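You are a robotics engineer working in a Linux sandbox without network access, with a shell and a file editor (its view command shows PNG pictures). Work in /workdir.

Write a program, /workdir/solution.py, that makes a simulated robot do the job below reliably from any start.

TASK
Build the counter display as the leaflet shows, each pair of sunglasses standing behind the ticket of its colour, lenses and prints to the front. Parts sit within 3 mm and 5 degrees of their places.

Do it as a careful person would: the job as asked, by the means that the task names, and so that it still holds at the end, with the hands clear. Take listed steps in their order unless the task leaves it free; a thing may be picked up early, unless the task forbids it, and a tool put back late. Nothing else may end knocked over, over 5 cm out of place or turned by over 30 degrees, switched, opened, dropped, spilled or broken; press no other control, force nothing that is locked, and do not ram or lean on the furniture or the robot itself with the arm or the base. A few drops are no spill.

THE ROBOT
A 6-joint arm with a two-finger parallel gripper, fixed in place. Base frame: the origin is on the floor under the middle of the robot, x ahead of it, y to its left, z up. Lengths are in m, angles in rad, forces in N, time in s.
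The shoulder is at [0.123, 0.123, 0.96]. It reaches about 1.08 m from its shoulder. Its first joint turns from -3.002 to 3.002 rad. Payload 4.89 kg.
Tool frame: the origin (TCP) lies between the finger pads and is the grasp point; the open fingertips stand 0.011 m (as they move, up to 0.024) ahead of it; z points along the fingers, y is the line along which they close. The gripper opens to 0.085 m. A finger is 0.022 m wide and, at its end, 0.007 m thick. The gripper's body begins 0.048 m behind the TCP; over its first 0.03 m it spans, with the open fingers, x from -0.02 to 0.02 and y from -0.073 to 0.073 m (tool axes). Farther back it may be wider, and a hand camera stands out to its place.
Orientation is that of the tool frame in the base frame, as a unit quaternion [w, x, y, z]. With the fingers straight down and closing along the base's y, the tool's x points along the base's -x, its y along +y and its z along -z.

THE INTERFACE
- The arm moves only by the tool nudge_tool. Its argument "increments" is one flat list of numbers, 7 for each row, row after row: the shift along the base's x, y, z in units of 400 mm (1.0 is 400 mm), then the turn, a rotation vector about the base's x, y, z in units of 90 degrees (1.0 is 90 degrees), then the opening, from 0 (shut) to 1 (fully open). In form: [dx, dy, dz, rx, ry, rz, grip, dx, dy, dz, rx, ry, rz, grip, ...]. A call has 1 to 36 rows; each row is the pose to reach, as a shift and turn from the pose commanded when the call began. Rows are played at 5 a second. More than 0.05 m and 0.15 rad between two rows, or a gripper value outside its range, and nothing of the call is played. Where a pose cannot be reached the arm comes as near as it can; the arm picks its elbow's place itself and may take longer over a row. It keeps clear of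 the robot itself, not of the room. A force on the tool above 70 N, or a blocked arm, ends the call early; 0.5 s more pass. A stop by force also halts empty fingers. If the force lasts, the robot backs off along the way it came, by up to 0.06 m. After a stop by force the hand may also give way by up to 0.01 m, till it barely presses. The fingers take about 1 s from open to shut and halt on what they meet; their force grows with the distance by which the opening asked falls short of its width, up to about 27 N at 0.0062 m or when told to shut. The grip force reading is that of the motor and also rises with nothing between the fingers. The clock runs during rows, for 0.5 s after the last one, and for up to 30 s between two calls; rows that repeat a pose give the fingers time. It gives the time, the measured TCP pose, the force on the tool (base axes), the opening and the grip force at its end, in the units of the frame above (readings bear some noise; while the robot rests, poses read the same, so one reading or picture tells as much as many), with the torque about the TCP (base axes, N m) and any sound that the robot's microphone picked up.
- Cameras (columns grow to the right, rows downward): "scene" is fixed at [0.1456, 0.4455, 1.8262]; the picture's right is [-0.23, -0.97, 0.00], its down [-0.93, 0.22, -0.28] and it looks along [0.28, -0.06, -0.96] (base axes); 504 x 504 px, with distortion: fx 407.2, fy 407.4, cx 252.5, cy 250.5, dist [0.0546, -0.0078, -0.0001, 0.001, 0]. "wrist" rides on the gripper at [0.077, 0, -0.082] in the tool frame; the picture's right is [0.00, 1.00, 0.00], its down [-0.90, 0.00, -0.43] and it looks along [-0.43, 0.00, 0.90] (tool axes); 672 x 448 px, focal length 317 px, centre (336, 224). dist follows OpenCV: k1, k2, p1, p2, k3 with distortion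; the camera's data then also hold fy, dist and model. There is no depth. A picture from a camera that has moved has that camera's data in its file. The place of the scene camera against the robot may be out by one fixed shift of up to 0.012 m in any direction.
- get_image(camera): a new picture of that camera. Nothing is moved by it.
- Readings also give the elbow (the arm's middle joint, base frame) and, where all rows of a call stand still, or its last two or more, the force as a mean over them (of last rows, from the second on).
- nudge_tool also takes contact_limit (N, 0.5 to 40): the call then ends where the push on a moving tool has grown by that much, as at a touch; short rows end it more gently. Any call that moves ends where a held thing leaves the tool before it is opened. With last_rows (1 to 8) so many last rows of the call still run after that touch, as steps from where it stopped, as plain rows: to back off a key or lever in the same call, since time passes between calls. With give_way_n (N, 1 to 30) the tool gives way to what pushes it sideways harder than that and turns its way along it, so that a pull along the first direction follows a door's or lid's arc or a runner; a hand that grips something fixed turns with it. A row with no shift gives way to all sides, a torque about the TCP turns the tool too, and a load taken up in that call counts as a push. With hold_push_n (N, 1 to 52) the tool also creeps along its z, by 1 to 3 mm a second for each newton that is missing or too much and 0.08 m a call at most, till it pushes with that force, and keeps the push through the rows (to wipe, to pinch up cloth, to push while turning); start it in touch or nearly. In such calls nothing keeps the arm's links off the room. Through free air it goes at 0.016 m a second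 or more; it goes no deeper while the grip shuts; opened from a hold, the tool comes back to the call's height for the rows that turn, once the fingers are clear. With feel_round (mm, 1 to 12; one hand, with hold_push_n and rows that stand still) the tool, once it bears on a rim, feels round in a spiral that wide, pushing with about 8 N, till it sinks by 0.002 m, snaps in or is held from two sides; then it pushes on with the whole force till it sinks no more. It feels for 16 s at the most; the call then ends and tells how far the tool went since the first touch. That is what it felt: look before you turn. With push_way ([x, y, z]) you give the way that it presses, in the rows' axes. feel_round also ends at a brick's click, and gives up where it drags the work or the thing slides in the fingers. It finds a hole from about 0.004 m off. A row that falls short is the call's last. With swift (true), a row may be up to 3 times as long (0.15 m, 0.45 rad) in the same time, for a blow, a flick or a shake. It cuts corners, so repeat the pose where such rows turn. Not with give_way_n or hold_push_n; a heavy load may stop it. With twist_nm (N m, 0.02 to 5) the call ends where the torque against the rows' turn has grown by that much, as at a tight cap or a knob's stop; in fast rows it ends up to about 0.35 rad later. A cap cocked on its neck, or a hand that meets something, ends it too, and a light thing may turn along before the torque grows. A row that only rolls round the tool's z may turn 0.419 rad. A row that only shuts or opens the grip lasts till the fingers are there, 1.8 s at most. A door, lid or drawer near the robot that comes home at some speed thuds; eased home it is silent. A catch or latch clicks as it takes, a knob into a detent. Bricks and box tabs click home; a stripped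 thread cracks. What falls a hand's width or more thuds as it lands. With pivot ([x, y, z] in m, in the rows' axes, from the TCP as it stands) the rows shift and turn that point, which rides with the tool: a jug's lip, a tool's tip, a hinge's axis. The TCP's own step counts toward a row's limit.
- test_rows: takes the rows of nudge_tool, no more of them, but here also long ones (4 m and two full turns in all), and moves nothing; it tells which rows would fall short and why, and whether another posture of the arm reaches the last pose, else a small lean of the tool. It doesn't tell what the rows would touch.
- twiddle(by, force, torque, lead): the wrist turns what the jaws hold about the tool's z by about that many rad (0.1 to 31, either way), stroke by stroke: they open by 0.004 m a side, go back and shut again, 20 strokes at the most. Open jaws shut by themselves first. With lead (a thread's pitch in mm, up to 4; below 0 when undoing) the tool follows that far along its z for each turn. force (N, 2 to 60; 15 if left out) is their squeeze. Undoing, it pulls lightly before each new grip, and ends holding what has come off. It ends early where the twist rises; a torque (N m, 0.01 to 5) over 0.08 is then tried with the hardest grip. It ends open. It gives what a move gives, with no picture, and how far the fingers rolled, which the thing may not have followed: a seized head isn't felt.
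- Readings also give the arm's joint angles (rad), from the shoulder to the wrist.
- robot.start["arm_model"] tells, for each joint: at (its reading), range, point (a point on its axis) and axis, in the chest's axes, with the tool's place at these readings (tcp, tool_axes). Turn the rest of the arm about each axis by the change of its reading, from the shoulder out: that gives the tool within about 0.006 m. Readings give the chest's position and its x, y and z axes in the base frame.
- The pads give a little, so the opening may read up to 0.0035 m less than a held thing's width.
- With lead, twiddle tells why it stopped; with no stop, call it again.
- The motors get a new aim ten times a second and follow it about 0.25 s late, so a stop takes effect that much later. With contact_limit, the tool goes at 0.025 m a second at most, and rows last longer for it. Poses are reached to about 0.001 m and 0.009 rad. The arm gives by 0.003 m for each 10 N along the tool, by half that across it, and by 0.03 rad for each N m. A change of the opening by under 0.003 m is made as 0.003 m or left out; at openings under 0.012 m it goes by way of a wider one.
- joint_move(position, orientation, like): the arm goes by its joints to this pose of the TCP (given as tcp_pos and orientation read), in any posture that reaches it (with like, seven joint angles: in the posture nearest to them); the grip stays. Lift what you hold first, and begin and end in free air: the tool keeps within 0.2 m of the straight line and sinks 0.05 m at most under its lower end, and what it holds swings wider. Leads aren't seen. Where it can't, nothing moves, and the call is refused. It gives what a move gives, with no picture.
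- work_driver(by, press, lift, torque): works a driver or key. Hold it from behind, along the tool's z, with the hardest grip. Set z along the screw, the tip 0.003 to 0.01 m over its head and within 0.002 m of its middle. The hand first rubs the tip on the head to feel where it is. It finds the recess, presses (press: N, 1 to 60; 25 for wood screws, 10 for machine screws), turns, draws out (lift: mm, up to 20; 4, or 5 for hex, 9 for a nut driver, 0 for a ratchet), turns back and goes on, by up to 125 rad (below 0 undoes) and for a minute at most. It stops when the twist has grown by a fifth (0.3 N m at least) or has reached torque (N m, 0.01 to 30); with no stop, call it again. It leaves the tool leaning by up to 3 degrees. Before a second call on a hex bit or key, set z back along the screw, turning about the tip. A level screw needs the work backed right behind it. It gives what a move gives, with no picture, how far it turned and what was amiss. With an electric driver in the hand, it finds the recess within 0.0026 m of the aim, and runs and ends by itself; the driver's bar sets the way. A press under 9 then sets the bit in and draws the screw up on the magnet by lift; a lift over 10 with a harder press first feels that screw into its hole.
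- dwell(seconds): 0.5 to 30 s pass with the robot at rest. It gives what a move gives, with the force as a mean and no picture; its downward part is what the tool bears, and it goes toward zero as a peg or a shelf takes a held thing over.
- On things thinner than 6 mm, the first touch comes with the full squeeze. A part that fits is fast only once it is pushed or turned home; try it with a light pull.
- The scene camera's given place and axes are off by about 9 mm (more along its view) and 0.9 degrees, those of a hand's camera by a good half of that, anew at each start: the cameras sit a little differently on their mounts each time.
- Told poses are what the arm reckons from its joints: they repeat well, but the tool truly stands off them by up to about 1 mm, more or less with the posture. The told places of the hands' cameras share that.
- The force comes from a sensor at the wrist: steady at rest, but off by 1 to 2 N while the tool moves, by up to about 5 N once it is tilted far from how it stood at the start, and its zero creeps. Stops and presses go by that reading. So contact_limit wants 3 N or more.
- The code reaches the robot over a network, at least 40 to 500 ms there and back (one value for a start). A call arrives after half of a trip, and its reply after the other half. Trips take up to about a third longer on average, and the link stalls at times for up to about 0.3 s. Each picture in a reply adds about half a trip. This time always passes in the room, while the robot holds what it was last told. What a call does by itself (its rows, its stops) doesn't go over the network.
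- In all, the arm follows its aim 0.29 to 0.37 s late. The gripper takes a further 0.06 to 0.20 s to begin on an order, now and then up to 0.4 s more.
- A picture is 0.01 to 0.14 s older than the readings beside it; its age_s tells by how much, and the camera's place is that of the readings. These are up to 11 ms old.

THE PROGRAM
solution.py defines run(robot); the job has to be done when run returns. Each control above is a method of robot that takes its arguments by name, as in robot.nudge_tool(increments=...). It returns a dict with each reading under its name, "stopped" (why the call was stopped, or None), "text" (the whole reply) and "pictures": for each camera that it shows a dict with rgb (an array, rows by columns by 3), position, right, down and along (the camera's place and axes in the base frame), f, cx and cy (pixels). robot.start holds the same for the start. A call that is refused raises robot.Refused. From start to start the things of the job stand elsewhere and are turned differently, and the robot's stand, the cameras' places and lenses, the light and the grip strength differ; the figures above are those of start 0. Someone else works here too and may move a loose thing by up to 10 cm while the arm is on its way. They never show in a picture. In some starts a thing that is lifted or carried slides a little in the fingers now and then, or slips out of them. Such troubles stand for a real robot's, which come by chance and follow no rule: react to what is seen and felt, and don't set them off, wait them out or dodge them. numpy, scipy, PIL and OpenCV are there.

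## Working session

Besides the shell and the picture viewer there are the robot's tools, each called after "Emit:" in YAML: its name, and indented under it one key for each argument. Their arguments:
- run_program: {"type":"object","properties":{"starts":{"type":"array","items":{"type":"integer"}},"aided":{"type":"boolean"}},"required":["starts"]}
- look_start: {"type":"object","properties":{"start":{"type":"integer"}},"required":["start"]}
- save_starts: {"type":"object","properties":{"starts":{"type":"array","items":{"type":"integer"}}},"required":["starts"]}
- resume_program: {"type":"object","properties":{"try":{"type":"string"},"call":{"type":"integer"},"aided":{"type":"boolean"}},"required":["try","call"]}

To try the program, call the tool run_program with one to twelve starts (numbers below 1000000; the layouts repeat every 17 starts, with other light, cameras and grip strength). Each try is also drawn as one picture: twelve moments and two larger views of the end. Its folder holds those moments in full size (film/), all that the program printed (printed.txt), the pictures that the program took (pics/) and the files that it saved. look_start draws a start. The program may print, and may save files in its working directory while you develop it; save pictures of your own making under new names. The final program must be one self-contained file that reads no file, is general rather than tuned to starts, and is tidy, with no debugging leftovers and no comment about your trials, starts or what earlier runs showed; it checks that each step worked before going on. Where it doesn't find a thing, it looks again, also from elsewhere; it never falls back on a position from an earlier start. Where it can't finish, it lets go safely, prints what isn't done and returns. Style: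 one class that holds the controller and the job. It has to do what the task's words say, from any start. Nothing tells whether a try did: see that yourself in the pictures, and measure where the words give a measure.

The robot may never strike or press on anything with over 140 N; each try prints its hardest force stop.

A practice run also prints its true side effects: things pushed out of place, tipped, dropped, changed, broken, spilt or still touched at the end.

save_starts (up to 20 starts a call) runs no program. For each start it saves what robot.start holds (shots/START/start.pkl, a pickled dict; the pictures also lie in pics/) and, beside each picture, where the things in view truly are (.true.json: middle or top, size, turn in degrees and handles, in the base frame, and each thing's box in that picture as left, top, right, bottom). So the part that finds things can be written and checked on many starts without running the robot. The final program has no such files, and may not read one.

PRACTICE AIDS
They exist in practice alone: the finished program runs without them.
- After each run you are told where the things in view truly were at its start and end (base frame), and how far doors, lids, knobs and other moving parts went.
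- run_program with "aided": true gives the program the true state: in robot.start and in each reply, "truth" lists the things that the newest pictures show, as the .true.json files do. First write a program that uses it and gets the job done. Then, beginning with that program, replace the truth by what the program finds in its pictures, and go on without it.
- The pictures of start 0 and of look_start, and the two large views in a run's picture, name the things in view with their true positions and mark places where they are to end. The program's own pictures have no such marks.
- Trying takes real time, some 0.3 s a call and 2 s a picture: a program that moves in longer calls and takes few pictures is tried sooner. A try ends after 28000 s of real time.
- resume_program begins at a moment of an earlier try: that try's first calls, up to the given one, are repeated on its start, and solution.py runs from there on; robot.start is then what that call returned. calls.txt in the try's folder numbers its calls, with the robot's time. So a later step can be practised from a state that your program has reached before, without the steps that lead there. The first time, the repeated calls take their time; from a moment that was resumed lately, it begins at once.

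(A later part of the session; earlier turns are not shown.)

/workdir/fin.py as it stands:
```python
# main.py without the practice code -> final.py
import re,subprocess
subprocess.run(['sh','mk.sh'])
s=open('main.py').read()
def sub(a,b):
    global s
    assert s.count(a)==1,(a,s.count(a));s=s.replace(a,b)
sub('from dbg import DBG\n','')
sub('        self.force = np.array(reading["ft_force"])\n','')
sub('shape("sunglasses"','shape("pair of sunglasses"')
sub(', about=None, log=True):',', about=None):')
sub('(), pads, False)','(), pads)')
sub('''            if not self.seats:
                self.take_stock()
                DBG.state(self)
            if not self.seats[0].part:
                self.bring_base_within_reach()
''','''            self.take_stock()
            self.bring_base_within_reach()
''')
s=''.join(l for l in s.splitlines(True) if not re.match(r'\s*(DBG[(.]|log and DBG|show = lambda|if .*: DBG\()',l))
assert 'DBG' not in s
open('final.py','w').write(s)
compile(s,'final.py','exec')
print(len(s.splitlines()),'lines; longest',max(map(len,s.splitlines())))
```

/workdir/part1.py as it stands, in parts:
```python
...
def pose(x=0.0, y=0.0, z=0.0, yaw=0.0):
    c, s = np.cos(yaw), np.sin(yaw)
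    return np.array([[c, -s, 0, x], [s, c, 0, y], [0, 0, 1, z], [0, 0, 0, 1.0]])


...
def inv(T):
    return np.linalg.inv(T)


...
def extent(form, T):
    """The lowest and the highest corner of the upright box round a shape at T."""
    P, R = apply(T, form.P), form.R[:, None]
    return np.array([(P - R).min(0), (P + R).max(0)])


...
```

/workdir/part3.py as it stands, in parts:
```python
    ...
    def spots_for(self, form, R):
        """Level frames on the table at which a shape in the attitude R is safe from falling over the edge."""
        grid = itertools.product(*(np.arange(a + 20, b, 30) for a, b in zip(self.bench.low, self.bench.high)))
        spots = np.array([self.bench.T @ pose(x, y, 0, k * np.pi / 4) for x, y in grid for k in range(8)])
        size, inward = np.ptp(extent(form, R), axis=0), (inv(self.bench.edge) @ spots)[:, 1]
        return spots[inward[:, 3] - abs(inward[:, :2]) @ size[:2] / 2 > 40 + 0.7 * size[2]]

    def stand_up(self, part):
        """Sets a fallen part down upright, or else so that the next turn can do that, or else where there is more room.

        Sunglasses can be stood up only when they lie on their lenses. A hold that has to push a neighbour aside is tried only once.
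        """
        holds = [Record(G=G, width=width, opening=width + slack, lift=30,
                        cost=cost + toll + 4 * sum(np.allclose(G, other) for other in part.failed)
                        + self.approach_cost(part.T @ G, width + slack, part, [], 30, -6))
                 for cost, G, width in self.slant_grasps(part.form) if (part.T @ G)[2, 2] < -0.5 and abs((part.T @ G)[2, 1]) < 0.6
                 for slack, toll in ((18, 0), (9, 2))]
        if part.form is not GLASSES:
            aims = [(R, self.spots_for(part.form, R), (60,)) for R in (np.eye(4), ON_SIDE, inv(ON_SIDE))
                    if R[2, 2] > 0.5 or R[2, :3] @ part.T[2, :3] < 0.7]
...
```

```bash
cd /workdir && sed -n 401,790p part3.py
```

```text
            if form.size[k] == 2 * half[k] < 60:
                u, v, y = np.eye(3)[[i, j, k]] * np.c_[[si, sj, flip]]
                z, G = -u * np.cos(tilt) - v * np.sin(tilt), np.eye(4)
                tip = (half * (0, 0, 1) + u * max(half[i] - deep, short + 11 * np.sin(tilt) - half[i])
                       + v * max(half[j] - deep, short + 11 * np.cos(tilt) - half[j]))
                G[:3] = np.c_[np.cross(y, z), y, z, tip - z * fingertip(2 * half[k])]
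                area = (abs(pad @ G[:3, :3].T + tip - half * (0, 0, 1)) < half).all(1).sum() / 4
                if area > 7 and gaps(*solids(G, hand_boxes(2 * half[k])[6:]), *solids(np.eye(4), form.boxes)).min() > 0.5:
                    found.append((short / 2 + abs(np.log2(deep / 18)) + 25 / area, G, 2 * half[k]))
        return found

    def approach_cost(self, T, gap, part, supports, lift, least=1.5):
        """What it costs to come down onto the tool pose T and rise from it; infinite with less than the least room."""
        ends = np.array([T, raised(T, lift)])
        if not self.reaches(ends).all():
            return np.inf
        way = self.within_reach([raised(T, dz) for dz in (0, 8, 20, 35, 50, 70, 90, 120)])
        room = self.clearance(way, gap, [t for t in self.things if t is not part and t not in supports]).min()
        if supports:
            room = min(room, gaps(*solids(T, hand_boxes(gap)), *obstacles(supports)).min() + 4)
        spare = self.posture(ends).spare.min()
        tips = apply(T, [(x, y, fingertip(gap)) for x in (-11, 11) for y in (-gap / 2, gap / 2)])
        if room < least or tips[:, 2].min() < self.table - 0.5:
            return np.inf
        return 40 / max(room, 1.5) + 3 * max(1.5 - room, 0) + 0.1 * max(25 - spare, 0)

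    def plan_grasp(self, part, seat, jaws=None, least=1.5):
        """The best grasp for taking a part from where it is to its seat, or None."""
        best = None
        goals = [self.base.T @ seat.at @ pose(yaw=2 * np.pi * k / part.form.turns) for k in range(part.form.turns)]
        lift = 30 + (part.sunk if part.on else 0)
        for cost, G, width in self.grasps(part.form):
            if best and cost + 1.4 > best.cost:
                break
            if not self.reaches(part.T @ G) or jaws is not None and G[:3, 1] @ jaws < 0.5:
                continue
            cost += 4 * sum(np.allclose(G, other) for other in part.failed)
            supports = [self.base] + [s.part for s in seat.on if s.form is CRADLE and s.part]
            placing, k = min((self.approach_cost(goal @ G, width + 7, part, supports, seat.depth + 8), k)
                             for k, goal in enumerate(goals))
            if best and cost + placing > best.cost or np.isinf(placing):
                continue
            for slack, toll in ((22, 0), (14, 1), (8, 3)):
                taking = self.approach_cost(part.T @ G, width + slack, part, [part.on] if part.on else [], lift, least)
                total = cost + placing + taking + toll
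                if np.isfinite(total) and (best is None or total < best.cost):
                    best = Record(cost=total, G=G, width=width, opening=width + slack, lift=lift,
                                  turn=pose(yaw=2 * np.pi * k / part.form.turns))
        return best

    def fit_close(self, part, views):
        """Corrects a part's pose by a picture from just above it. A ticket is taken as upright in its rack's slot."""
        form, others = part.form, self.around(part)
        if part.on and part.on.form is TICKET_RACK:
            sigma, others = (1.5, 1.5, 0, 0, 0, 0.01), self.around(part.on)
            seen = self.fit(TICKET_RACK, self.on_table(part.on.T), views, sigma, others)
            seen = self.fit_ends(TICKET_RACK, seen, views, sigma, others)
            self.shift(part.on, seen.T)
            found = self.convincing(TICKET_RACK, seen) and self.fit_seated(part, views).cover > 0.2
            seen.T = seen.T @ part.slot
        else:
            about = middle(form, part.T)
            length = 2 * extent(form, inv(about) @ part.T)[1, 0]
            step = min(2 / length, 0.1)
            sigma = (1.2, 1.2, 0.3, 0.004, 0.004, 0.02) if part.on else (2, 2, 0.3, 0, 0, 4 / length)
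            starts = [part.T]
            if form is not MIRROR:
                spans, steps = (3, 3, 0, 0, 0, 2 * step), (0.6, 0.6, 1, 1, 1, step)
                starts.append(self.search(form, part.T, views, spans, steps, others, about)[0])
            seen = max((self.weigh(part, self.fit(form, T, views, sigma, others, about), views) for T in starts),
                       key=lambda fit: fit.worth)
            if not part.on:
                seen = self.fit_ends(form, seen, views, sigma, others)
            found = self.convincing(form, seen) and (seen.good > 0.6 or part.on or not stands(part.T))
        DBG("pregrasp", seen.good, seen.count, (inv(part.T) @ seen.T)[:3, 3], np.degrees(rotvec(inv(part.T) @ seen.T)))
        if not found:
            part.astray |= form is GLASSES
            raise Setback(f"the {form.name} is no longer where it was")
        part.T = seen.T

    def close_on(self, part, grasp):
        """Comes down round a part and shuts the fingers on it; round a flat one they first feel for the table."""
        form = part.form
        DBG("grasp", grasp.cost, grasp.G[:3, 3], np.degrees(np.arccos(-grasp.G[2, 2])), grasp.opening)
        above = self.headroom(part, part.T @ grasp.G, grasp.opening) + 22
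        self.travel(retreat(part.T @ grasp.G, above), grasp.opening)
        self.fit_close(part, [self.picture()])
        T = part.T @ grasp.G
        self.move(self.within_reach(retreat(T, above - 14)), 8.0)
        if self.move(T, 4.0, contact_limit=8) or apart(self.tool, T) < 2:
            if np.ptp(extent(form, part.T)[:, 2]) < 6:
                self.set_opening(grasp.width + 5)
                self.move(raised(T, -3), 0.4, contact_limit=3)
            self.set_opening(0)
            DBG("gripped", self.gap, grasp.width, self.force, (inv(T) @ self.tool)[:3, 3])
            if max(grasp.width - 5, 0.6 * grasp.width - 1) < self.gap < grasp.width + 3:
                self.take_hold(part, grasp)
                return
            self.set_opening(grasp.opening)
        part.failed.append(grasp.G)
        self.move(self.within_reach(retreat(T, above)), 8.0)
        raise Setback(f"the fingers did not get hold of the {form.name}")

    def take_hold(self, part, grasp):
        """Notes how a part sits in the fingers that have just shut on it; they square it up between them."""
        miss = inv(self.tool) @ part.T @ grasp.G
        self.grip = twist(np.r_[miss[:3, 3], rotvec(miss)] * (1, 0, 1, 0, 1, 0)) @ inv(grasp.G)
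        self.held, part.width = part, grasp.width
        view, others = self.picture(), self.around(part)
        if part.form is TICKET:
            part.T = self.search(TICKET, part.T, [view, self.in_colour(view, part.colour)], (2.1, 0.6, 0, 0, 0, 0),
                                 (0.3, 0.3, 1, 1, 1, 1), others, self.pads(), [(2, 0, 0, 0, 0, 0)])[0]
        seen = self.fit(part.form, part.T, [view], (0.6, 0.5, 0.05, 0.003, 0.002, 0.003), others, self.pads())
        DBG("anchor", seen.good, seen.count, (inv(self.tool @ self.grip) @ seen.T)[:3, 3], np.degrees(seen.x[4]))
        if self.convincing(part.form, seen):
            self.note_grip(seen.T)
        part.anchor = self.grip

    def note_grip(self, T):
        """Notes that the held part is seen at T.

        Tickets all lie midway between the pads, and the median of their sightings tells where the camera sees that plane.
        """
        self.grip = inv(self.tool) @ T
        if self.held.form is TICKET and self.held.width < 5:
            self.midway.append(apply(self.grip, (0, 0, 3))[1])
            self.grip = pose(y=np.median(self.midway) - self.midway[-1]) @ self.grip

    def pick(self, part, grasp):
        """Takes a part and lifts it clear."""
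        self.close_on(part, grasp)
        self.move(shifted(self.tool, (part.T[:3, 2] if part.on else np.eye(3)[2]) * grasp.lift), 6.0)
        slide = self.fit_held(self.picture())
        if slide > 3 and not part.on and self.headroom(part, self.tool, part.width) < 7:
            raise Setback(f"the {part.form.name} has slid to the fingertips")
        if slide > 3 or part.form is MIRROR:
            self.move(self.highest(self.tool, 20), 6.0)
        self.leave_edge()

    def leave_edge(self):
        """Carries the held part in from the table's edge, as far and as low as there is room for it."""
        edge, things = self.bench.edge, [t for t in self.things if t is not self.held]
        inside = (inv(edge) @ middle(self.held.form, self.tool @ self.grip))[1, 3]
        steps = [np.array((x, y, z)) for y in np.arange(125 - inside, 20, -15) for x in (0, -y / 2, y / 2) for z in (0, 15, 30, 45)]
        for step in sorted(steps, key=lambda step: abs(step[0]) / 3 - step[1] + step[2]):
            start = raised(self.tool, step[2])
            way = np.array([shifted(start, s * edge[:3, :2] @ step[:2]) for s in np.linspace(0, 1, 12)])
            if self.reaches(way, 5).all() and self.clearance(way, self.gap, things, self.held).min() > 7:
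                DBG("NOTE inward", inside, step)
                self.play(self.paced(self.tool, way[:1], 8.0) + self.paced(start, way[1:], 20.0) + [way[-1]])
                return
        if steps: DBG("NOTE no inward", inside)

    def pads(self):
        """The frame between the pads that hold a part, with its z plumb down."""
        T = self.tool @ pose(z=fingertip(self.held.width) - 9)
        return T @ turn("y", np.arctan2(-T[2, 0], -T[2, 2]))

    @staticmethod
    def headroom(part, T, opening):
        """How far the tool has to rise from T for its fingertips to pass the part's top."""
        return apply(part.T, part.form.P)[:, 2].max() - apply(T, [(x, 0, fingertip(opening)) for x in (-11, 11)])[:, 2].min()

    def fit_held(self, view, jolted=False):
        """Measures how the part sits in the fingers; tells how far it has gone.

        By its own weight it can only slide down and swing toward hanging straight; a jolt can move it any way.
        Sunglasses form a wedge between the pads, and slide along their length instead.
        """
        part, form = self.held, self.held.form
        before, anchor, pads = self.tool @ self.grip, self.tool @ part.anchor, self.pads()
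        step = 1 / np.linalg.norm(apply(inv(pads) @ anchor, form.P)[:, ::2], axis=1).max()
        weight = apply(inv(pads) @ anchor, form.boxes[0].mean(0))
        hanging = np.clip(-np.arctan2(weight[0], max(weight[2], 8)), -0.7, 0.7)
        jolted = jolted and form is not TICKET
        free = jolted or abs(hanging) > 0.1
        plain = self.in_colour(view, part.colour)
        wedged = form is GLASSES and stands(anchor)
        way, across = (np.eye(6)[0] * np.sign(pads[:3, 0] @ anchor[:3, 0]), np.eye(6)[2]) if wedged else np.eye(6)[[2, 0]]
        swing = np.eye(6)[4]
        probes = [3 * way, 3 * step * swing]

        def settle(T, loose):
            sigma = np.add((0.1, 0.5, 0.1, 0.003, 0.001, 0.003), 0.2 * across)
            if form is not MIRROR:
                sigma += 0.6 * abs(way) + 0.002 * swing + loose * (0.4 * across + 0.012 * swing)
            seen = self.fit(form, T, [view], sigma, (), pads, False)
            change = inv(pads) @ seen.T @ inv(anchor) @ pads
            seen.change = np.r_[change[:3, 3], rotvec(change)]
            seen.worth = self.support(form, seen.T, [plain], (), pads, probes) - abs(seen.change) @ (0.02 * across + 0.17 * swing)
            return seen

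        seen = settle(anchor, False)
        if jolted:
            shaken = settle(anchor, True)
            if shaken.good > seen.good + 0.03:
                seen, part.anchor = shaken, inv(self.tool) @ shaken.T
        if form is not MIRROR:
            slides = np.arange(3 - 6 * jolted, 4 if wedged else np.clip(self.headroom(part, self.tool, part.width), 4, 24), 6)
            swings = np.copysign(free, hanging) * np.arange(0.06 - 0.3 * jolted, free * abs(hanging) + 0.1 + 0.15 * jolted, 0.15)
            starts = [pads @ twist(slide * way + by * swing) @ inv(pads) @ anchor for slide in slides for by in swings]
            spans, steps = 3 * abs(way) + free * (across + 0.075 * swing), (1, 1, 1, 1, 1.2 * step, 1)
            moved = max((settle(self.search(form, T, [plain], spans, steps, (), pads, probes)[0], free) for T in starts),
                        key=lambda t: t.worth)
            lead = 0.025 if form is GLASSES or moved.good > seen.good + 0.15 else 0.08
            slid = moved.worth > seen.worth + lead and self.convincing(form, moved)
            DBG("held", form.name, "J" * jolted, *[(t.worth, t.good, t.change[:3], np.degrees(t.change[4])) for t in (seen, moved)[:1 + (moved.worth > seen.worth + 0.03)]], "SLID" * int(slid))
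            if slid:
                seen, part.anchor = moved, inv(self.tool) @ moved.T
        DBG.fit(self, form, seen, [view], ())
        if self.convincing(form, seen):
            self.note_grip(seen.T)
        part.T = self.tool @ self.grip
        return np.linalg.norm(apply(part.T, form.P) - apply(before, form.P), axis=1).max()

    def fit_placed(self, part, views):
        """Fits a part that sits on the display, near its known pose or, if that fits clearly better, farther off."""
        form, others = part.form, self.around(part)
        flat = form in (CRADLE, HEADER, GLASSES)
        sigma = (0.7, 0.7, 0.3, 0.008, 0.002 if flat else 0.008, 0.015)
        probes = [(2, 0, 0, 0, 0, 0), (0, 2, 0, 0, 0, 0)]

        def within(x, y, yaw, step):
            T = self.search(form, part.T, views, (x, y, 0, 0, 0, yaw), (step, step, 1, 1, 1, 0.01), others, None, probes)[0]
            return self.weigh(part, self.fit(form, T, views, sigma, others), views)

        near = within(1.5 * (form is not MIRROR), 1.5, 0.03 * flat, 0.5)
        far = within(6, 6, 0.03, 1) if flat else within(0, 10, 0.13, 1) if form is MIRROR else near
        return far if far.worth > near.worth + 0.05 and far.good > near.good else near

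    def fit_base(self, views):
        """Corrects the base's pose by what the views show of it and of the parts on it; tells whether it is there."""
        def support(fit):
            return sum(self.support(t.form, fit.T @ inv(self.base.T) @ t.T, views, self.around(t))
                       for t in self.things if self.base in (t, t.on))

        T, others, sigma = self.on_table(self.base.T), self.around(self.base), (1.5, 1.5, 0.5, 0, 0, 0.004)
        seen = self.fit(BASE, T, views, sigma, others)
        if seen.good < 0.65 and seen.count >= 150:
            T = self.search(BASE, T, views, (6, 6, 0, 0, 0, 0.02), (1.5, 1.5, 1, 1, 1, 0.01), others)[0]
            far = self.fit(BASE, T, views, sigma, others)
            seen = far if far.good > seen.good + 0.1 and support(far) > support(seen) else seen
        DBG("base", seen.good, seen.count, (inv(self.base.T) @ seen.T)[:3, 3], np.degrees(seen.x[5]))
        if seen.good > 0.55 and seen.count >= 80:
            self.shift(self.base, seen.T)
        return self.convincing(BASE, seen)

    def measure_seat(self, seat, view):
        """The pose that a part takes in its seat, from what the picture shows of the base and of the parts beneath."""
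        found = self.fit_base([view])
        goal = self.base.T @ seat.at
        offsets = []
        for below in (s for s in seat.on if s.form is not MIRROR):
            part = below.part
            seen = self.fit_placed(part, [view])
            DBG("carrier", part.form.name, seen.good, seen.count, (inv(self.base.T @ below.at) @ seen.T)[:3, 3], np.degrees(rotvec(inv(self.base.T @ below.at) @ seen.T)))
            if self.convincing(part.form, seen):
                part.T, found = seen.T, True
            elif found and seen.count > 150 and seen.good < 0.2:
                part.astray, below.part, below.trouble = True, None, f"the {part.form.name} is not in its seat"
                raise Setback(below.trouble)
            if part.form is CRADLE:
                share = 1 if seat.form is TICKET else 0.5
                measured = inv(goal) @ part.T @ inv(below.at) @ seat.at
                goal = goal @ pose(*share * measured[:3, 3], share * yaw_of(measured))
            else:
                top = (0, 0, part.form.size[2])
                offsets.append(apply(part.T, top) - apply(self.base.T @ below.at, top))
        if offsets:
            goal = shifted(goal, np.mean(offsets, axis=0) * (1, 1, 0))
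        return goal if found else None

    def present_ticket(self, mouth):
        """Brings the hand to the pose that holds a ticket in its slot's mouth, as closely as the joints allow."""
        for allowed in (0.6, 0.7, 0.9, 1.3):
            if not self.align(raised(mouth, 3.7), contact_limit=4):
                break
            self.play([mouth] * 3, contact_limit=3)
            DBG("insert", (0, 0), self.tool[2, 3] - mouth[2, 3] + 6.3, self.force, (inv(mouth) @ self.tool)[:3, 3])
            if abs((inv(mouth) @ self.tool)[:2, 3]).max() < allowed:
                return True
        return False

    def insert(self, seat, goal, offsets):
        """Lowers the held part into its seat, trying beside the aim where it lands on the rim; tells whether it went in.

        A push would tip a cradle: sunglasses are only set down, and a ticket is left at its slot's mouth to sink in.
        """
        form, depth, home = seat.form, seat.depth, goal @ inv(self.grip)
        if form is TICKET:
            return self.present_ticket(raised(home, depth - 0.7))
        floor, limit, done = {GLASSES: (2, 3, 3.3), MIRROR: (-6, 3, 30)}.get(form, (-6, 8, 0.35 * depth + 0.5))
        for offset in [(0, 0)] if form is GLASSES else offsets:
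            aim = shifted(home, goal[:3, :2] @ offset)
            if not self.align(raised(aim, depth + 3), contact_limit=4):
                return False
            heights = np.r_[np.arange(depth + 2, max(depth - 12, 8), -1.0), np.arange(depth - 12, 8, -4),
                            np.arange(floor, min(8, depth + 2), 1.0)[::-1], floor]
            self.play([raised(aim, h) for h in heights], contact_limit=limit)
            for _ in range(2):
                left = self.tool[2, 3] - home[2, 3]
                if form is GLASSES or not 2 < left < depth - (8 if form is MIRROR else 1):
                    break
                DBG("push on", left, (inv(goal) @ self.tool @ self.grip)[:2, 3])
                self.move(raised(self.tool, floor - left), 3.0 if form is MIRROR else 1.0, contact_limit=limit + 3)
            DBG("insert", offset, self.tool[2, 3] - home[2, 3], self.force, (inv(goal) @ self.tool @ self.grip)[:3, 3])
            if self.tool[2, 3] - home[2, 3] < done:
                return True
            self.move(raised(self.tool, max(depth + 4 - self.tool[2, 3] + home[2, 3], 3)), 4.0)
            if self.fit_held(self.picture(), True) > 1.5:
                break
        return False

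    def hover(self, goal, height, extra=0.0):
        """The tool's pose that holds the part so high over a goal, and up to so much higher as the arm reaches."""
        return self.within_reach(self.highest(raised(goal @ inv(self.grip), height), extra))

    def lower_onto(self, goal, depth=0.0):
        """Carries the held part over a resting pose and lowers it until it touches."""
        self.travel(self.hover(goal, depth + 8, 25))
        self.fit_held(self.picture())
        self.move(raised(goal @ inv(self.grip), -6), 2.0, contact_limit=4)
        DBG("rested", self.force, (inv(goal) @ self.tool @ self.grip)[:3, 3])

    def let_go(self, part, T):
        """Opens the fingers round a part that rests at T, and lifts them clear."""
        part.T, self.held = T, None
        if part.form is TICKET:
            self.set_opening(part.width + 3.5)
        self.set_opening(max(part.width + 7, 13))
        if abs(self.tool[2, 1]) > 0.3:
            self.move(retreat(self.tool, 45), 4.0)
        self.move(self.within_reach(raised(self.tool, self.headroom(part, self.tool, self.opening) + 18)), 8.0)

    def square_up(self, grasp, anew, rest=None):
        """Stands the held mirror on the base, to feel whether it has slid in the fingers.

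        If it has, or if a new hold is due, they take one while they stay loosely round it.
        """
        def early():
            return (self.tool @ self.grip)[2, 3] - rest[2, 3] > 2.5

        part, rest = self.held, self.base.T @ REST @ grasp.turn if rest is None else rest
        if not self.reaches(raised(rest @ grasp.G, 45)):
            return
        for _ in range(3):
            self.lower_onto(rest)
            if early():
                self.move(raised(rest @ inv(self.grip), -6), 2.0, contact_limit=4)
            DBG("NOTE square", (self.tool @ self.grip)[2, 3] - rest[2, 3], anew)
            if not (anew or early()):
                break
            self.held, anew = None, False
            self.set_opening(part.width + 7)
            self.move(rest @ grasp.G, 4.0, contact_limit=8)
            self.set_opening(0)
            part.T = rest
            self.take_hold(part, grasp)
        self.move(raised(self.tool, 45), 6.0)

    def find_mirror_end(self):
        """Notes if the mirror is held well off its middle, by what its near end shows against two backgrounds."""
        views, probes = [self.picture()], [(2, 0, 0, 0, 0, 0)]
        self.move(self.highest(self.tool, 40), 6.0)
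        views.append(self.picture())
        views[0].tool, T = views[1].tool, self.held.T
        seen, worth = self.search(MIRROR, T, views, (14, 0, 0, 0, 0, 0), (0.4, 1, 1, 1, 1, 1), probes=probes)
        DBG("NOTE end", (inv(T) @ seen)[0, 3], worth - self.support(MIRROR, T, views, probes=probes))
        if apart(seen, T) > 2.6 and worth > self.support(MIRROR, T, views, probes=probes) + 0.1:
            self.grip = self.held.anchor = inv(self.tool) @ seen

    def place(self, seat, grasp):
        """Carries the held part to its seat, puts it in and lets go.

        The mirror, whose sliding does not show, passes over the uprights as high as it can.
        """
        part = self.held
        for offsets in MIRROR_AIMS if part.form is MIRROR else AIMS:
            beside = self.base.T @ pose(0, -seat.aside) @ seat.at @ grasp.turn
            self.travel(self.hover(beside, seat.depth + 8, 20))
            self.fit_held(self.picture())
            jolted = not self.move(self.hover(beside, seat.depth + 8), 5.0, contact_limit=4)
            view = self.picture()
            if self.fit_held(view, jolted) > 3 or jolted:
                self.move(self.hover(beside, seat.depth + 8), 5.0, contact_limit=4)
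                view = self.picture()
            goal = self.measure_seat(seat, view)
            if goal is None:
                self.sight(self.base)
                continue
```

```bash
cd /workdir && sed -n 791,899p part3.py; echo ......; sed -n 945,1173p part3.py
```

```text
            goal = goal @ grasp.turn
            way = [self.hover(T, seat.depth + 8, 25) for T in (beside, goal) if part.form is MIRROR]
            way.append(self.hover(goal, seat.depth + 8))
            if all(self.move(T, 5.0, contact_limit=4) for T in way) and self.insert(seat, goal, offsets):
                break
            self.move(self.within_reach(raised(self.tool, 12)), 4.0)
            self.fit_held(self.picture(), True)
            if part.form is MIRROR:
                self.square_up(grasp, True)
                self.find_mirror_end()
        else:
            part.failed.append(grasp.G)
            raise Setback(f"the {seat.form.name} did not go into its seat")
        part.on, part.slot, part.sunk, part.astray = self.base, seat.at, seat.depth, False
        self.let_go(part, goal @ inv(grasp.turn))

    def proper(self, seat):
        """The pose that a seat has on its cradle, or else on the base."""
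        for below in seat.on:
            if below.form is CRADLE and below.part:
                return below.part.T @ inv(below.at) @ seat.at
        return self.base.T @ seat.at

    def in_place(self, seat, part):
        """Whether a part lies within the tolerance of its seat; sunglasses, which have play, are first held to a closer one."""
        ideal = self.proper(seat)
        miss = middle(seat.form, part.T)[:3, 3] - middle(seat.form, ideal)[:3, 3]
        limit = 2.0 if seat.form is GLASSES and len(part.failed) < 2 else 3.2
        return np.linalg.norm(miss[:2]) < limit and abs(miss[2]) < 3 and angle(ideal, part.T) < 5 * DEG

    def sits_right(self, seat, part, views):
        """Measures a part in its seat; tells whether it is in place, or at least not seen to be out of it."""
        seen = free = self.fit_placed(part, views)
        if seen.count < (200 if part.form is MIRROR else 100):
            return True
        if part.colour or seen.good < 0.55 and part.form is not MIRROR:
            free = max((self.fit_free(part, raised(seen.T, h), views) for h in (0, min(seat.depth, 10) / 2)),
                       key=lambda fit: fit.worth)
        show = lambda s, ideal=self.proper(seat): (s.good, s.worth, (inv(middle(part.form, ideal)) @ middle(part.form, s.T))[:3, 3], np.degrees(rotvec(inv(ideal) @ s.T)))
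        DBG("placed", part.form.name, seen.count, show(seen), show(free))
        if free.worth + 0.25 * free.good > seen.worth + 0.25 * seen.good + 0.06:
            seen = free
        part.astray = not self.convincing(part.form, seen)
        if not part.astray:
            part.T = seen.T
        return not part.astray and self.in_place(seat, part)

    def check(self, seat, part):
        """Looks at a part in its seat from two sides, and marks the seat as filled if it is in place."""
        views = [self.picture(), self.look(middle(part.form, part.T)[:3, 3], 170 + part.form.size[2] / 2, self.heading, 38 * DEG)]
        self.fit_base(views)
        for below in seat.on:
            if below.form is CRADLE:
                self.sits_right(below, below.part, views)
        if self.sits_right(seat, part, views):
            seat.part, part.astray = part, False
        return seat.part is part

    def put_away(self):
        """Sets the held part down where it came from, or failing that right below."""
        part = self.held
        if part.form is MIRROR:
            part.on, part.slot, part.sunk = part.home
        goal = part.on.T @ part.slot if part.on else part.origin
        try:
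            self.lower_onto(goal, part.sunk if part.on else 0)
            early = max((self.tool @ self.grip)[2, 3] - goal[2, 3], 0)
            part.astray = early > 5
            self.let_go(part, raised(goal, early * part.astray))
        except Setback:
            if self.held:
                self.set_down_here()

    def set_down_here(self):
        """Lowers the held part, well inside the table's edge, until it touches something, and lets go."""
        part, edge = self.held, self.bench.edge
        with contextlib.suppress(Setback):
            inside = (inv(edge) @ middle(part.form, self.tool @ self.grip))[1, 3]
            if inside < 70:
                self.move(shifted(self.tool, edge[:3, 1] * (70 - inside)), 8.0, contact_limit=8)
            self.move(raised(self.tool, self.table - 5 - extent(part.form, self.tool @ self.grip)[0, 2]), 4.0, contact_limit=4)
            self.let_go(part, self.tool @ self.grip)
        self.held, part.astray = None, True

    def plan_turn(self, part, R, holds, spots, steepest):
        """The best hold and goal for turning a part to the attitude R and setting it down at one of the spots, or None.

        Where the hand would have to lean more than one of the steepest angles, the part is left to tip the rest of the way.
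        """
        form, others, plans = part.form, obstacles([t for t in self.things if t is not part], self.fixtures[1:]), []
        options = [(hold, np.arccos(np.clip(-(R @ hold.G)[2, 2], -1, 1)), limit * DEG) for hold in holds for limit in steepest]
        options = [(hold.cost + 10 * max(lean - limit, 0), hold, max(lean - limit, 0)) for hold, lean, limit in options
                   if lean - limit < (65 * DEG if form is GLASSES else 0)]
        for cost, hold, short in sorted(options, key=lambda option: option[0])[:12]:
            axis = np.cross((R @ hold.G)[:3, 2], (0, 0, -1))
            U = twist(np.r_[0, 0, 0, axis * short / max(np.linalg.norm(axis), 1e-9)]) @ R
            foot = form.P[np.argmin(form.P @ U[2, :3])]
            rest = resting(form, R)
            leaning = pose(*(apply(rest, foot) - apply(U, foot))[:2], -extent(form, U)[0, 2]) @ U
            usable = spots[self.reaches(spots @ leaning @ hold.G, 20)]
            goals = usable @ leaning
            room = np.minimum(*(gaps(*solids(usable @ T, form.boxes), *others).min(-1) for T in (leaning, rest))) - 20 * short
            tolls = (apart(goals, part.T) / 100 + angle(goals, part.T) + np.maximum(self.radius(goals) - 720, 0) / 30
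                     + np.maximum(60 - room, 0) / 10)
            tried = ((cost + tolls[i] + self.approach_cost(goals[i] @ hold.G, hold.width + 7, part, [], 30), hold, goals[i])
                     for i in [i for i in np.argsort(tolls) if room[i] > 10][:200])
            plans += itertools.islice((plan for plan in tried if np.isfinite(plan[0])), 30)
        return min(plans, key=lambda plan: plan[0], default=None)

......
    def plan_draw(self, thing, wall, depth, opening, distance):
        """The tool's poses that hook the fingertips so deep behind a wall's top edge and draw it along its y, or None."""
        for tilt, flip in itertools.product((10, 20, 30, 40, 50, 58, -5, -20), (1, -1)):
            hook = pose(0, -depth * max(np.tan(tilt * DEG), 0) - 4, -depth, flip * 90 * DEG)
            T = wall @ hook @ turn("y", flip * tilt * DEG) @ DOWN @ pose(11 * flip, 0, -fingertip(opening))
            way = np.array([raised(T, 35), raised(T, 15)] + [shifted(T, wall[:3, 1] * d) for d in np.linspace(0, distance + 4, 8)])
            others = [t for t in self.things if t is not thing]
            if self.reaches(way, 3).all() and self.clearance(way, opening, others).min() > 3:
                return Record(way=way, opening=opening, shift=wall[:3, 1] * distance)
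        return None

    def draw(self, thing, plan, pace=4.0, force=25):
        """Draws a thing along with the fingertips."""
        DBG("draw", plan.shift, np.degrees(np.arccos(-plan.way[0, 2, 2])))
        self.travel(plan.way[0], plan.opening)
        seen = self.fit(thing.form, thing.T, [self.picture()], (2, 2, 0.3, 0, 0, 0.02), self.around(thing),
                        middle(thing.form, thing.T))
        if not self.convincing(thing.form, seen):
            raise Setback(f"the {thing.form.name} is no longer where it was")
        way = seen.T @ inv(thing.T) @ plan.way
        self.move(way[2], 3.0, contact_limit=5)
        self.move(way[-1], pace, contact_limit=force)
        DBG("drawn", self.force, (inv(way[-1]) @ self.tool)[:3, 3])
        self.move(shifted(self.tool, -4 * plan.shift / np.linalg.norm(plan.shift)), pace)
        self.move(self.within_reach(raised(self.tool, 45)), 8.0)
        self.shift(thing, shifted(seen.T, plan.shift))

    def set_upright(self, seat):
        """Pushes a cradle that has tipped forward back by its front, with a finger on each side of its ticket."""
        cradle = seat.part
        plan = self.plan_draw(cradle, pose(*apply(cradle.T, (0, -25.5, 22)), yaw_of(self.base.T)), 6, 60.0, 3.5)
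        if plan:
            self.draw(cradle, plan, 1.0, 3)
            for other in self.seats:
                if other.part and seat in (other, *other.on):
                    other.part.T = self.base.T @ other.at

    def room_after(self, part, way):
        """The room that a part has once it is drawn that far over the table; none where it cannot get there."""
        swept = np.array([shifted(part.T, s * way) for s in np.linspace(0, 1, 20)])
        others = obstacles([t for t in self.things if t is not part], self.fixtures[2:])
        room = gaps(*solids(swept, part.form.boxes), *others).min(-1)
        end = (inv(self.bench.T) @ middle(part.form, swept[-1]))[:2, 3]
        free = room.min() > min(room[0] - 1, 5) and (end > self.bench.low + 25).all() and (end < self.bench.high).all()
        return room[-1] if free else -np.inf

    def rake(self, part):
        """Draws a fallen part to where it lies nearer and has more room."""
        def trouble(way):
            return (max(self.radius(shifted(frame, way)) - 820, 0) / 10 + max(50 - self.room_after(part, way), 0) / 5
                    + np.linalg.norm(way) / 100)

        frame = middle(part.form, part.T)
        sides = [frame @ pose(yaw=k * np.pi / 2) for k in range(4)]
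        for side, distance in sorted(itertools.product(sides, range(30, 151, 20)), key=lambda o: trouble(o[0][:3, 1] * o[1]))[:8]:
            low, high = extent(part.form, inv(side) @ part.T)
            plan = self.plan_draw(part, side @ pose(0, low[1], high[2]), min(high[2] - low[2] - 0.5, 0.75 * (high[2] - low[2]) + 1),
                                  np.clip(0.5 * (high[0] - low[0]) - 8, 2, 70), distance)
            if plan and np.isfinite(trouble(plan.shift)):
                part.astray = True
                return self.draw(part, plan)
        raise Setback(f"no way was found to stand the {part.form.name} up")

    def bring_base_within_reach(self):
        """Draws the base nearer, by less than 5 cm, where the arm cannot lift a part over its seat."""
        origin = self.base.T
        for _ in range(3):
            spare = min(self.posture(np.array([raised(self.base.T @ seat.at @ G, seat.depth + 8) for cost, G, _ in
                                               self.grasps(seat.form) if cost < 4])).spare.max() for seat in self.seats[:4])
            distance = min(14 - 1.1 * spare, 46 - apart(origin, self.base.T))
            DBG("spare", spare)
            if spare > 8 or distance < 3:
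                return
            facing = self.base.T[:2, 1] @ (self.arm.root[:2] - self.base.T[:2, 3]) > 0
            plan = self.plan_draw(self.base, self.base.T @ pose(yaw=0 if facing else np.pi) @ pose(0, -95, 22), 12, 60.0, distance)
            if plan:
                self.draw(self.base, plan)
                self.sight(self.base)

    def free_cradle(self, part, seat):
        """Draws a cradle by its recess to where it can be grasped, or else by its near end toward the robot."""
        start = part.T
        for distance, side in itertools.product(range(20, 201, 20), range(4)):
            wall = start @ pose(0, 6, 22, side * 90 * DEG) @ pose(0, 78 if side % 2 else 16.5)
            if np.isinf(self.room_after(part, wall[:3, 1] * (distance + 10))):
                continue
            plan = self.plan_draw(part, wall, 4.5, 6.0 if side % 2 else 60.0, distance + 8)
            part.T = shifted(start, wall[:3, 1] * distance)
            grasp = plan and self.plan_grasp(part, seat)
            part.T = start
            if grasp:
                self.draw(part, plan)
                return self.sight(part)
        end = min((part.T @ pose(x, 6, 22) for x in (-63, 63)), key=self.radius)
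        for distance, swing in itertools.product((100, 50), sorted(range(-48, 49, 4), key=abs)):
            wall = pose(*end[:3, 3], self.bearing(end) + (90 + swing) * DEG) @ pose(0, 8)
            plan = np.isfinite(self.room_after(part, wall[:3, 1] * distance)) and self.plan_draw(part, wall, 4.5, 6.0, distance)
            if plan:
                self.draw(part, plan)
                break
        raise Setback("the cradle lies where it cannot be grasped")

    def choose_part(self, seat):
        """The part for a seat, such that the parts left over suit the seats left over."""
        seated = [s.part for s in self.seats]
        parts = [t for t in self.things if t.form is seat.form and t.colour == seat.colour and t not in seated]
        seats = [seat] + [s for s in self.seats if s.form is seat.form and s.colour == seat.colour and not s.part and s is not seat]
        if not parts:
            raise Setback(f"the {seat.form.name} is lost")
        if len(parts) == 1 or seat.form is not CRADLE or any(t.astray or t.on for t in parts):
            return min(parts, key=lambda t: (not t.astray and t.on is not self.base, self.radius(t.T)))
        costs = [[getattr(self.plan_grasp(part, s), "cost", 100 + 50 * (s is seat)) for part in parts] for s in seats]
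        DBG("NOTE costs", np.array(costs))
        return parts[linear_sum_assignment(costs)[1][0]]

    def fill(self, seat):
        """Brings a part of the right kind to a seat."""
        part = self.choose_part(seat)
        DBG("=====", seat.form.name, seat.colour, seat.at[:3, 3])
        DBG.state(self)
        if not part.astray and part.on is not self.base:
            self.sight(part)
        if part.astray:
            self.recover(part, seat)
        if part.on is self.base:
            if self.in_place(seat, part) and self.check(seat, part):
                return
            if part.astray:
                raise Setback(f"the {part.form.name} was not made out in its seat")
        if part.form.lettering and part.on is not self.base:
            self.read_front(part)
        if not stands(part.T):
            return self.stand_up(part)
        if part.on and part.on.form is TICKET_RACK:
            part.T = part.on.T @ part.slot
        grasp = self.plan_grasp(part, seat)
        if grasp is None and part.form is CRADLE:
            self.free_cradle(part, seat)
            grasp = self.plan_grasp(part, seat)
        if grasp is None and part.form is not MIRROR:
            grasp = self.plan_grasp(part, seat, least=-5)
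            if grasp is None and not part.on:
                return self.stand_up(part)
        part.origin = part.T
        if grasp is None and part.form is MIRROR:
            first = self.plan_grasp(part, Record(at=REST, on=[], depth=0))
            if first:
                self.pick(part, first)
                part.T = rest = self.base.T @ REST @ first.turn
                grasp = self.plan_grasp(part, seat, first.G[:3, 1])
                if grasp:
                    self.square_up(grasp, True, rest)
        elif grasp:
            self.pick(part, grasp)
            if part.form is MIRROR:
                self.square_up(grasp, False)
        if grasp is None:
            raise Setback(f"no grasp was found for the {part.form.name}")
        self.place(seat, grasp)
        if not self.check(seat, part):
            DBG("NOTE askew")
            part.failed.append(grasp.G)
            raise Setback(f"the {part.form.name} does not sit right")

    def inspect(self):
        """Looks the display over from three sides; tells whether it was in order.

        It empties the seats whose parts are out of place and carry nothing, and sets tipped cradles upright.
        """
        views = [self.look(apply(self.base.T, (0, -35, 80)), 300, self.heading + swing * DEG, pitch * DEG)
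                 for swing, pitch in ((-40, 45), (0, 5), (40, 45))]
        self.fit_base(views)
        filled = [seat for seat in self.seats if seat.part]
        for seat in filled:
            seat.trouble = None if self.sits_right(seat, seat.part, views) else f"the {seat.form.name} does not sit right"
            if seat.trouble: DBG("NOTE final", seat.form.name, seat.colour, seat.at[:2, 3])
        wrong = [seat for seat in filled if seat.trouble and not any(seat in other.on for other in filled)]
        tipped = [seat for seat in filled if seat.form is CRADLE and rotvec(inv(self.base.T) @ seat.part.T)[0] > 1.8 * DEG]
        for seat in tipped:
            with contextlib.suppress(Setback):
                self.set_upright(seat)
        for seat in wrong:
            seat.part = None
        return not wrong and not tipped

    def fill_seats(self, last_step):
        """Fills the empty seats up to that step in their order, each once its carriers are in place; tries anew after a setback."""
        while True:
            waiting = [seat for seat in self.seats if seat.step <= last_step and not seat.part and seat.tries < 10
                       and all(below.part for below in seat.on)]
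            if not waiting:
                return
            seat = waiting[0]
            seat.tries += 1
            try:
                self.fill(seat)
                seat.trouble = None if seat.part else f"the {seat.form.name} has fallen over"
            except Setback as setback:
                DBG("SETBACK", setback)
                seat.trouble = str(setback)
                if self.held:
                    self.put_away()

    def build(self):
        """Does the job, and prints what is left undone."""
        try:
            if not self.seats:
                self.take_stock()
                DBG.state(self)
            if not self.seats[0].part:
                self.bring_base_within_reach()
            for last_step in (7, 8):
                for _ in range(3):
                    self.fill_seats(last_step)
                    DBG.state(self)
                    if self.inspect():
                        break
                self.fill_seats(last_step)
        except Setback as setback:
            print(f"Stopped: {setback}.")
            if self.held:
                self.set_down_here()
        for seat in self.seats:
            if seat.trouble:
                print(f"Not done: step {seat.step}, {seat.colour + ' ' if seat.colour else ''}{seat.form.name}: {seat.trouble}.")


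def run(robot):
    DisplayBuilder(robot).build()
```

```bash
cd /workdir && cp part1.py p1_v18.py && cp part2.py p2_v18.py && cp part3.py p3_v18.py && python3 - <<'E'
from ed import sub
sub('part3.py','''is safe from falling over the edge."""''','''is safe from falling over the front or the left end."""''')
sub('part3.py','''        size, inward = np.ptp(extent(form, R), axis=0), (inv(self.bench.edge) @ spots)[:, 1]
        return spots[inward[:, 3] - abs(inward[:, :2]) @ size[:2] / 2 > 40 + 0.7 * size[2]]
''','''        size = np.ptp(extent(form, R), axis=0)
        for edge in (self.bench.edge, self.bench.T @ pose(self.bench.low[0] - 40, yaw=-np.pi / 2)):
            inward = (inv(edge) @ spots)[:, 1]
            spots = spots[inward[:, 3] - abs(inward[:, :2]) @ size[:2] / 2 > 40 + 0.7 * size[2]]
        return spots
''')
sub('part3.py','''        Sunglasses can be stood up only when they lie on their lenses. A hold that has to push a neighbour aside is tried only once.
''','''        Sunglasses can be stood up only when they lie on their lenses. A hold that pushes a neighbour aside is tried only once.
''')
E
sh mk.sh; python3 fin.py && python3 lint.py; awk '{print length}' final.py | sort -n | tail -3; cat solution.py; cat stage.py | head -80
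```

```text
2104 lines; longest 132
never called run
never called __init__
fields never read {'eps', 'maxiter'} set()
132
132
132
import sys,os; sys.path.insert(0,'/workdir')
import main,dbg,stage
from main import *
from rec import Rec
def run(robot):
    robot=Rec(robot); dbg.DBG.start(robot)
    job=eval(open('/workdir/resume.txt').read()) if os.path.exists('/workdir/resume.txt') else {}
    if isinstance(job,list):
        here=np.array(robot.start['tcp_pos'])*1000
        job=min(job,key=lambda j:np.linalg.norm(dbg.load('/workdir/runs/'+j['state']+'.pkl')['tool'][:3,3]-here))
    if 'state' in job:
        c=main.DisplayBuilder.__new__(main.DisplayBuilder)
        vars(c).update(dbg.load('/workdir/runs/'+job['state']+'.pkl'));c.robot=robot
        for t in c.things: vars(t).setdefault('origin',t.T)
        vars(c.arm).setdefault('rest',[0.9,-0.095,0.0,2.03,1.93,1.571,0.9]);vars(c.arm).setdefault('fold',np.array([-2.62,3.094]))
        for s in c.seats: vars(s).update(tries=0,trouble=None if s.part else 'not reached')
        vars(c).setdefault('midway',[])
        if not hasattr(c.bench,'edge'):
            top=raised(c.bench.T,c.table-c.bench.T[2,3]);c.bench.T=top;c.bench.edge=top@pose(0,c.bench.low[1]-20+job['edge'][0],0,job['edge'][1]*DEG);c.fixtures[0]=solids(c.bench.edge,EDGE.boxes)
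        if len(c.fixtures)==2:
            (A,a),leaf=c.fixtures;c.fixtures=[(A[:1],a[:1]),(A[1:],a[1:]),leaf]
        c.take_reading(robot.dwell(seconds=0.5))
    else: c=main.DisplayBuilder(robot)
    if 'drop' in job: stage.install(c,robot,job['drop'],job.get('seed',0)+int(abs(c.arm.root[2]*1000+c.tool[0,3]*100))%1000)
    if 'do' in job: exec(job['do'])
    if 'seats' in job:
        if not c.seats: c.take_stock();DBG.state(c)
        for i in job['seats']:
            seat=c.seats[i]
            for _ in range(8):
                if seat.part: break
                try: c.fill(seat)
                except Setback as s:
                    DBG('SETBACK',s)
                    if c.held: c.put_away()
        DBG.state(c)
    else: c.build()
# practice only: lets chosen parts fall on their way, to test the recovery
import numpy as np,main,dbg
TRAVEL=main.DisplayBuilder.travel;HOLD=main.DisplayBuilder.take_hold
def install(c,robot,want,seed=0):
    rng=np.random.default_rng(seed);raw=robot.nudge_tool;st=dict(armed=False,done=set(),mode=None)
    def nudge(increments,**k):
        if not st['armed']: return raw(increments=increments,**k)
        mode,st['armed']=st['armed'],False
        rows=np.reshape(increments,(-1,7)).copy()
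        if mode=='lift':
            n=min(len(rows)-2,int(rng.integers(4,6)));rows=np.vstack([rows[:n]]+[rows[n-1:n]]*3)
        else:
            n=int(rng.integers(2,max(3,min(len(rows)-1,12))));rows=rows[:n+3]
        rows[n:,6]=(c.held.width+10)/85
        raw(increments=rows.ravel().tolist())
        r=dict(raw(increments=[0.0]*21));r['stopped']='stopped in row %d: the held thing left the tool (staged)'%n
        dbg.DBG('NOTE staged',mode)
        return r
    def hold(self,part,grasp):
        HOLD(self,part,grasp);st['mode']=None
        if id(part) not in st['done']:
            st['done'].add(id(part));st['mode']=want(part,rng)
            if st['mode']=='lift': st['armed']='lift'
    def trav(self,goal,opening=None):
        if c.held and st['mode']=='travel': st['armed'],st['mode']='travel',None
        return TRAVEL(self,goal,opening)
    robot.nudge_tool=nudge;main.DisplayBuilder.travel=trav;main.DisplayBuilder.take_hold=hold
```

Emit:
resume_program:
  try: "062_start155"
  call: 347
  aided: true

```text
start 155: the program ran to its end; ended at 1667 s after 379 calls; force stops 0; side effects: none; picture: runs/066_start155/film.png
truly, at the start (base frame, m): display base middle [0.573, 0.646, 0.751], turned -40.0 degrees; short post middle [0.87, 0.245, 0.763], turned -169.0 degrees; display cradle middle [0.149, 0.735, 0.751], turned -44.0 degrees; blue ticket middle [0.396, 0.455, 0.757], turned -38.0 degrees; blue sunglasses middle [0.737, 0.419, 0.764], turned -48.0 degrees; short post middle [0.823, 0.164, 0.763], turned -64.0 degrees; display cradle middle [0.26, 0.738, 0.751], turned -38.0 degrees; yellow ticket middle [0.348, 0.491, 0.757], turned -38.0 degrees; yellow sunglasses middle [0.824, 0.503, 0.764], turned -51.0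 degrees; tall post middle [0.768, 0.272, 0.794], turned -44.0 degrees; display cradle middle [0.33, 0.826, 0.751], turned -63.0 degrees; pink ticket middle [0.301, 0.528, 0.757], turned -38.0 degrees; pink sunglasses middle [0.577, 0.272, 0.764], turned -75.0 degrees; tall post middle [0.803, 0.308, 0.794], turned -44.0 degrees; display cradle middle [0.428, 0.945, 0.751], turned 35.0 degrees; green ticket middle [0.443, 0.418, 0.757], turned -38.0 degrees
truly, at the end (base frame, m): display base middle [0.545, 0.613, 0.751], turned -40.0 degrees; display cradle middle [0.571, 0.511, 0.793], turned -40.0 degrees; blue ticket middle [0.427, 0.605, 0.809], turned -40.0 degrees; blue sunglasses middle [0.737, 0.419, 0.764], turned -48.0 degrees; display cradle middle [0.617, 0.566, 0.843], turned -40.0 degrees; yellow ticket middle [0.558, 0.496, 0.809], turned -40.0 degrees; yellow sunglasses middle [0.824, 0.503, 0.764], turned -51.0 degrees; tall post middle [0.49, 0.679, 0.794], turned -40.0 degrees; display cradle middle [0.44, 0.62, 0.793], turned -40.0 degrees; pink ticket middle [0.473, 0.66, 0.859], turned -40.0 degrees; pink sunglasses middle [0.577, 0.272, 0.764], turned -75.0 degrees; tall post middle [0.62, 0.57, 0.794], turned -130.0 degrees; display cradle middle [0.486, 0.675, 0.843], turned -40.0 degrees; green ticket middle [0.604, 0.551, 0.859], turned -40.0 degrees; green sunglasses middle [0.68, 0.351, 0.764], turned -50.0 degrees; grooved upright middle [0.535, 0.718, 0.829], turned 140.0 degrees
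```

Emit:
resume_program:
  try: "062_start159"
  call: 346
  aided: true

```text
start 159: the program ran to its end; ended at 1176 s after 252 calls; force stops 0; side effects: none; picture: runs/067_start159/film.png
truly, at the start (base frame, m): display base middle [0.561, 0.522, 0.751], turned -45.0 degrees; short post middle [0.647, 0.299, 0.763], turned -81.0 degrees; display cradle middle [0.217, 0.601, 0.751], turned 127.0 degrees; blue ticket middle [0.462, 0.322, 0.757], turned -50.0 degrees; blue sunglasses middle [0.779, 0.276, 0.764], turned -53.0 degrees; short post middle [0.683, 0.12, 0.763], turned -121.0 degrees; display cradle middle [0.282, 0.663, 0.751], turned -44.0 degrees; yellow ticket middle [0.424, 0.368, 0.757], turned -50.0 degrees; yellow sunglasses middle [0.828, 0.355, 0.764], turned -51.0 degrees; tall post middle [0.835, 0.144, 0.794], turned -40.0 degrees; display cradle middle [0.36, 0.717, 0.751], turned -51.0 degrees; pink ticket middle [0.386, 0.414, 0.757], turned -50.0 degrees; pink sunglasses middle [0.608, 0.189, 0.764], turned 98.0 degrees; tall post middle [0.867, 0.182, 0.794], turned -40.0 degrees; display cradle middle [0.556, 0.862, 0.751], turned -162.0 degrees; green ticket middle [0.501, 0.276, 0.757], turned -50.0 degrees
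truly, at the end (base frame, m): display base middle [0.561, 0.522, 0.751], turned -45.0 degrees; display cradle middle [0.508, 0.589, 0.843], turned -45.0 degrees; blue ticket middle [0.441, 0.521, 0.807], turned -45.0 degrees; blue sunglasses middle [0.779, 0.276, 0.764], turned -53.0 degrees; display cradle middle [0.578, 0.417, 0.793], turned -44.0 degrees; yellow ticket middle [0.565, 0.404, 0.809], turned -44.0 degrees; yellow sunglasses middle [0.828, 0.355, 0.764], turned -51.0 degrees; tall post middle [0.513, 0.593, 0.794], turned -45.0 degrees; display cradle middle [0.456, 0.536, 0.793], turned -45.0 degrees; pink ticket middle [0.494, 0.576, 0.859], turned -45.0 degrees; pink sunglasses middle [0.608, 0.189, 0.764], turned 98.0 degrees; tall post middle [0.633, 0.473, 0.794], turned 45.0 degrees; display cradle middle [0.63, 0.469, 0.843], turned -45.0 degrees; green ticket middle [0.616, 0.455, 0.859], turned -45.0 degrees; green sunglasses middle [0.727, 0.232, 0.764], turned -43.0 degrees; grooved upright middle [0.56, 0.627, 0.829], turned 135.0 degrees
```

Emit:
resume_program:
  try: "062_start161"
  call: 354
  aided: true

```text
start 161: the program ran to its end; ended at 1283 s after 257 calls; force stops 0; side effects: none; picture: runs/068_start161/film.png
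truly, at the start (base frame, m): display base middle [0.503, 0.61, 0.751], turned -39.0 degrees; short post middle [0.642, 0.199, 0.763], turned -84.0 degrees; display cradle middle [0.158, 0.661, 0.751], turned -49.0 degrees; blue ticket middle [0.373, 0.398, 0.757], turned -47.0 degrees; blue sunglasses middle [0.707, 0.374, 0.764], turned -48.0 degrees; short post middle [0.508, 0.401, 0.763], turned -69.0 degrees; display cradle middle [0.211, 0.731, 0.751], turned -49.0 degrees; yellow ticket middle [0.332, 0.442, 0.757], turned -47.0 degrees; yellow sunglasses middle [0.823, 0.453, 0.764], turned -40.0 degrees; tall post middle [0.843, 0.233, 0.794], turned -40.0 degrees; display cradle middle [0.281, 0.806, 0.751], turned -44.0 degrees; pink ticket middle [0.291, 0.486, 0.757], turned -47.0 degrees; pink sunglasses middle [0.559, 0.267, 0.764], turned 160.0 degrees; tall post middle [0.876, 0.271, 0.794], turned -40.0 degrees; display cradle middle [0.392, 0.893, 0.751], turned 74.0 degrees; green ticket middle [0.413, 0.353, 0.757], turned -47.0 degrees
truly, at the end (base frame, m): display base middle [0.503, 0.61, 0.751], turned -39.0 degrees; display cradle middle [0.529, 0.508, 0.793], turned -39.0 degrees; blue ticket middle [0.386, 0.6, 0.809], turned -39.0 degrees; blue sunglasses middle [0.707, 0.374, 0.764], turned -48.0 degrees; display cradle middle [0.576, 0.564, 0.843], turned -39.0 degrees; yellow ticket middle [0.517, 0.494, 0.809], turned -40.0 degrees; yellow sunglasses middle [0.823, 0.453, 0.764], turned -40.0 degrees; tall post middle [0.447, 0.676, 0.794], turned -39.0 degrees; display cradle middle [0.398, 0.616, 0.793], turned -39.0 degrees; pink ticket middle [0.431, 0.657, 0.859], turned -40.0 degrees; pink sunglasses middle [0.559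, 0.267, 0.764], turned 160.0 degrees; tall post middle [0.579, 0.568, 0.794], turned 51.0 degrees; display cradle middle [0.443, 0.672, 0.843], turned -39.0 degrees; green ticket middle [0.564, 0.549, 0.859], turned -39.0 degrees; green sunglasses middle [0.625, 0.342, 0.764], turned -56.0 degrees; grooved upright middle [0.492, 0.715, 0.829], turned -39.0 degrees
```

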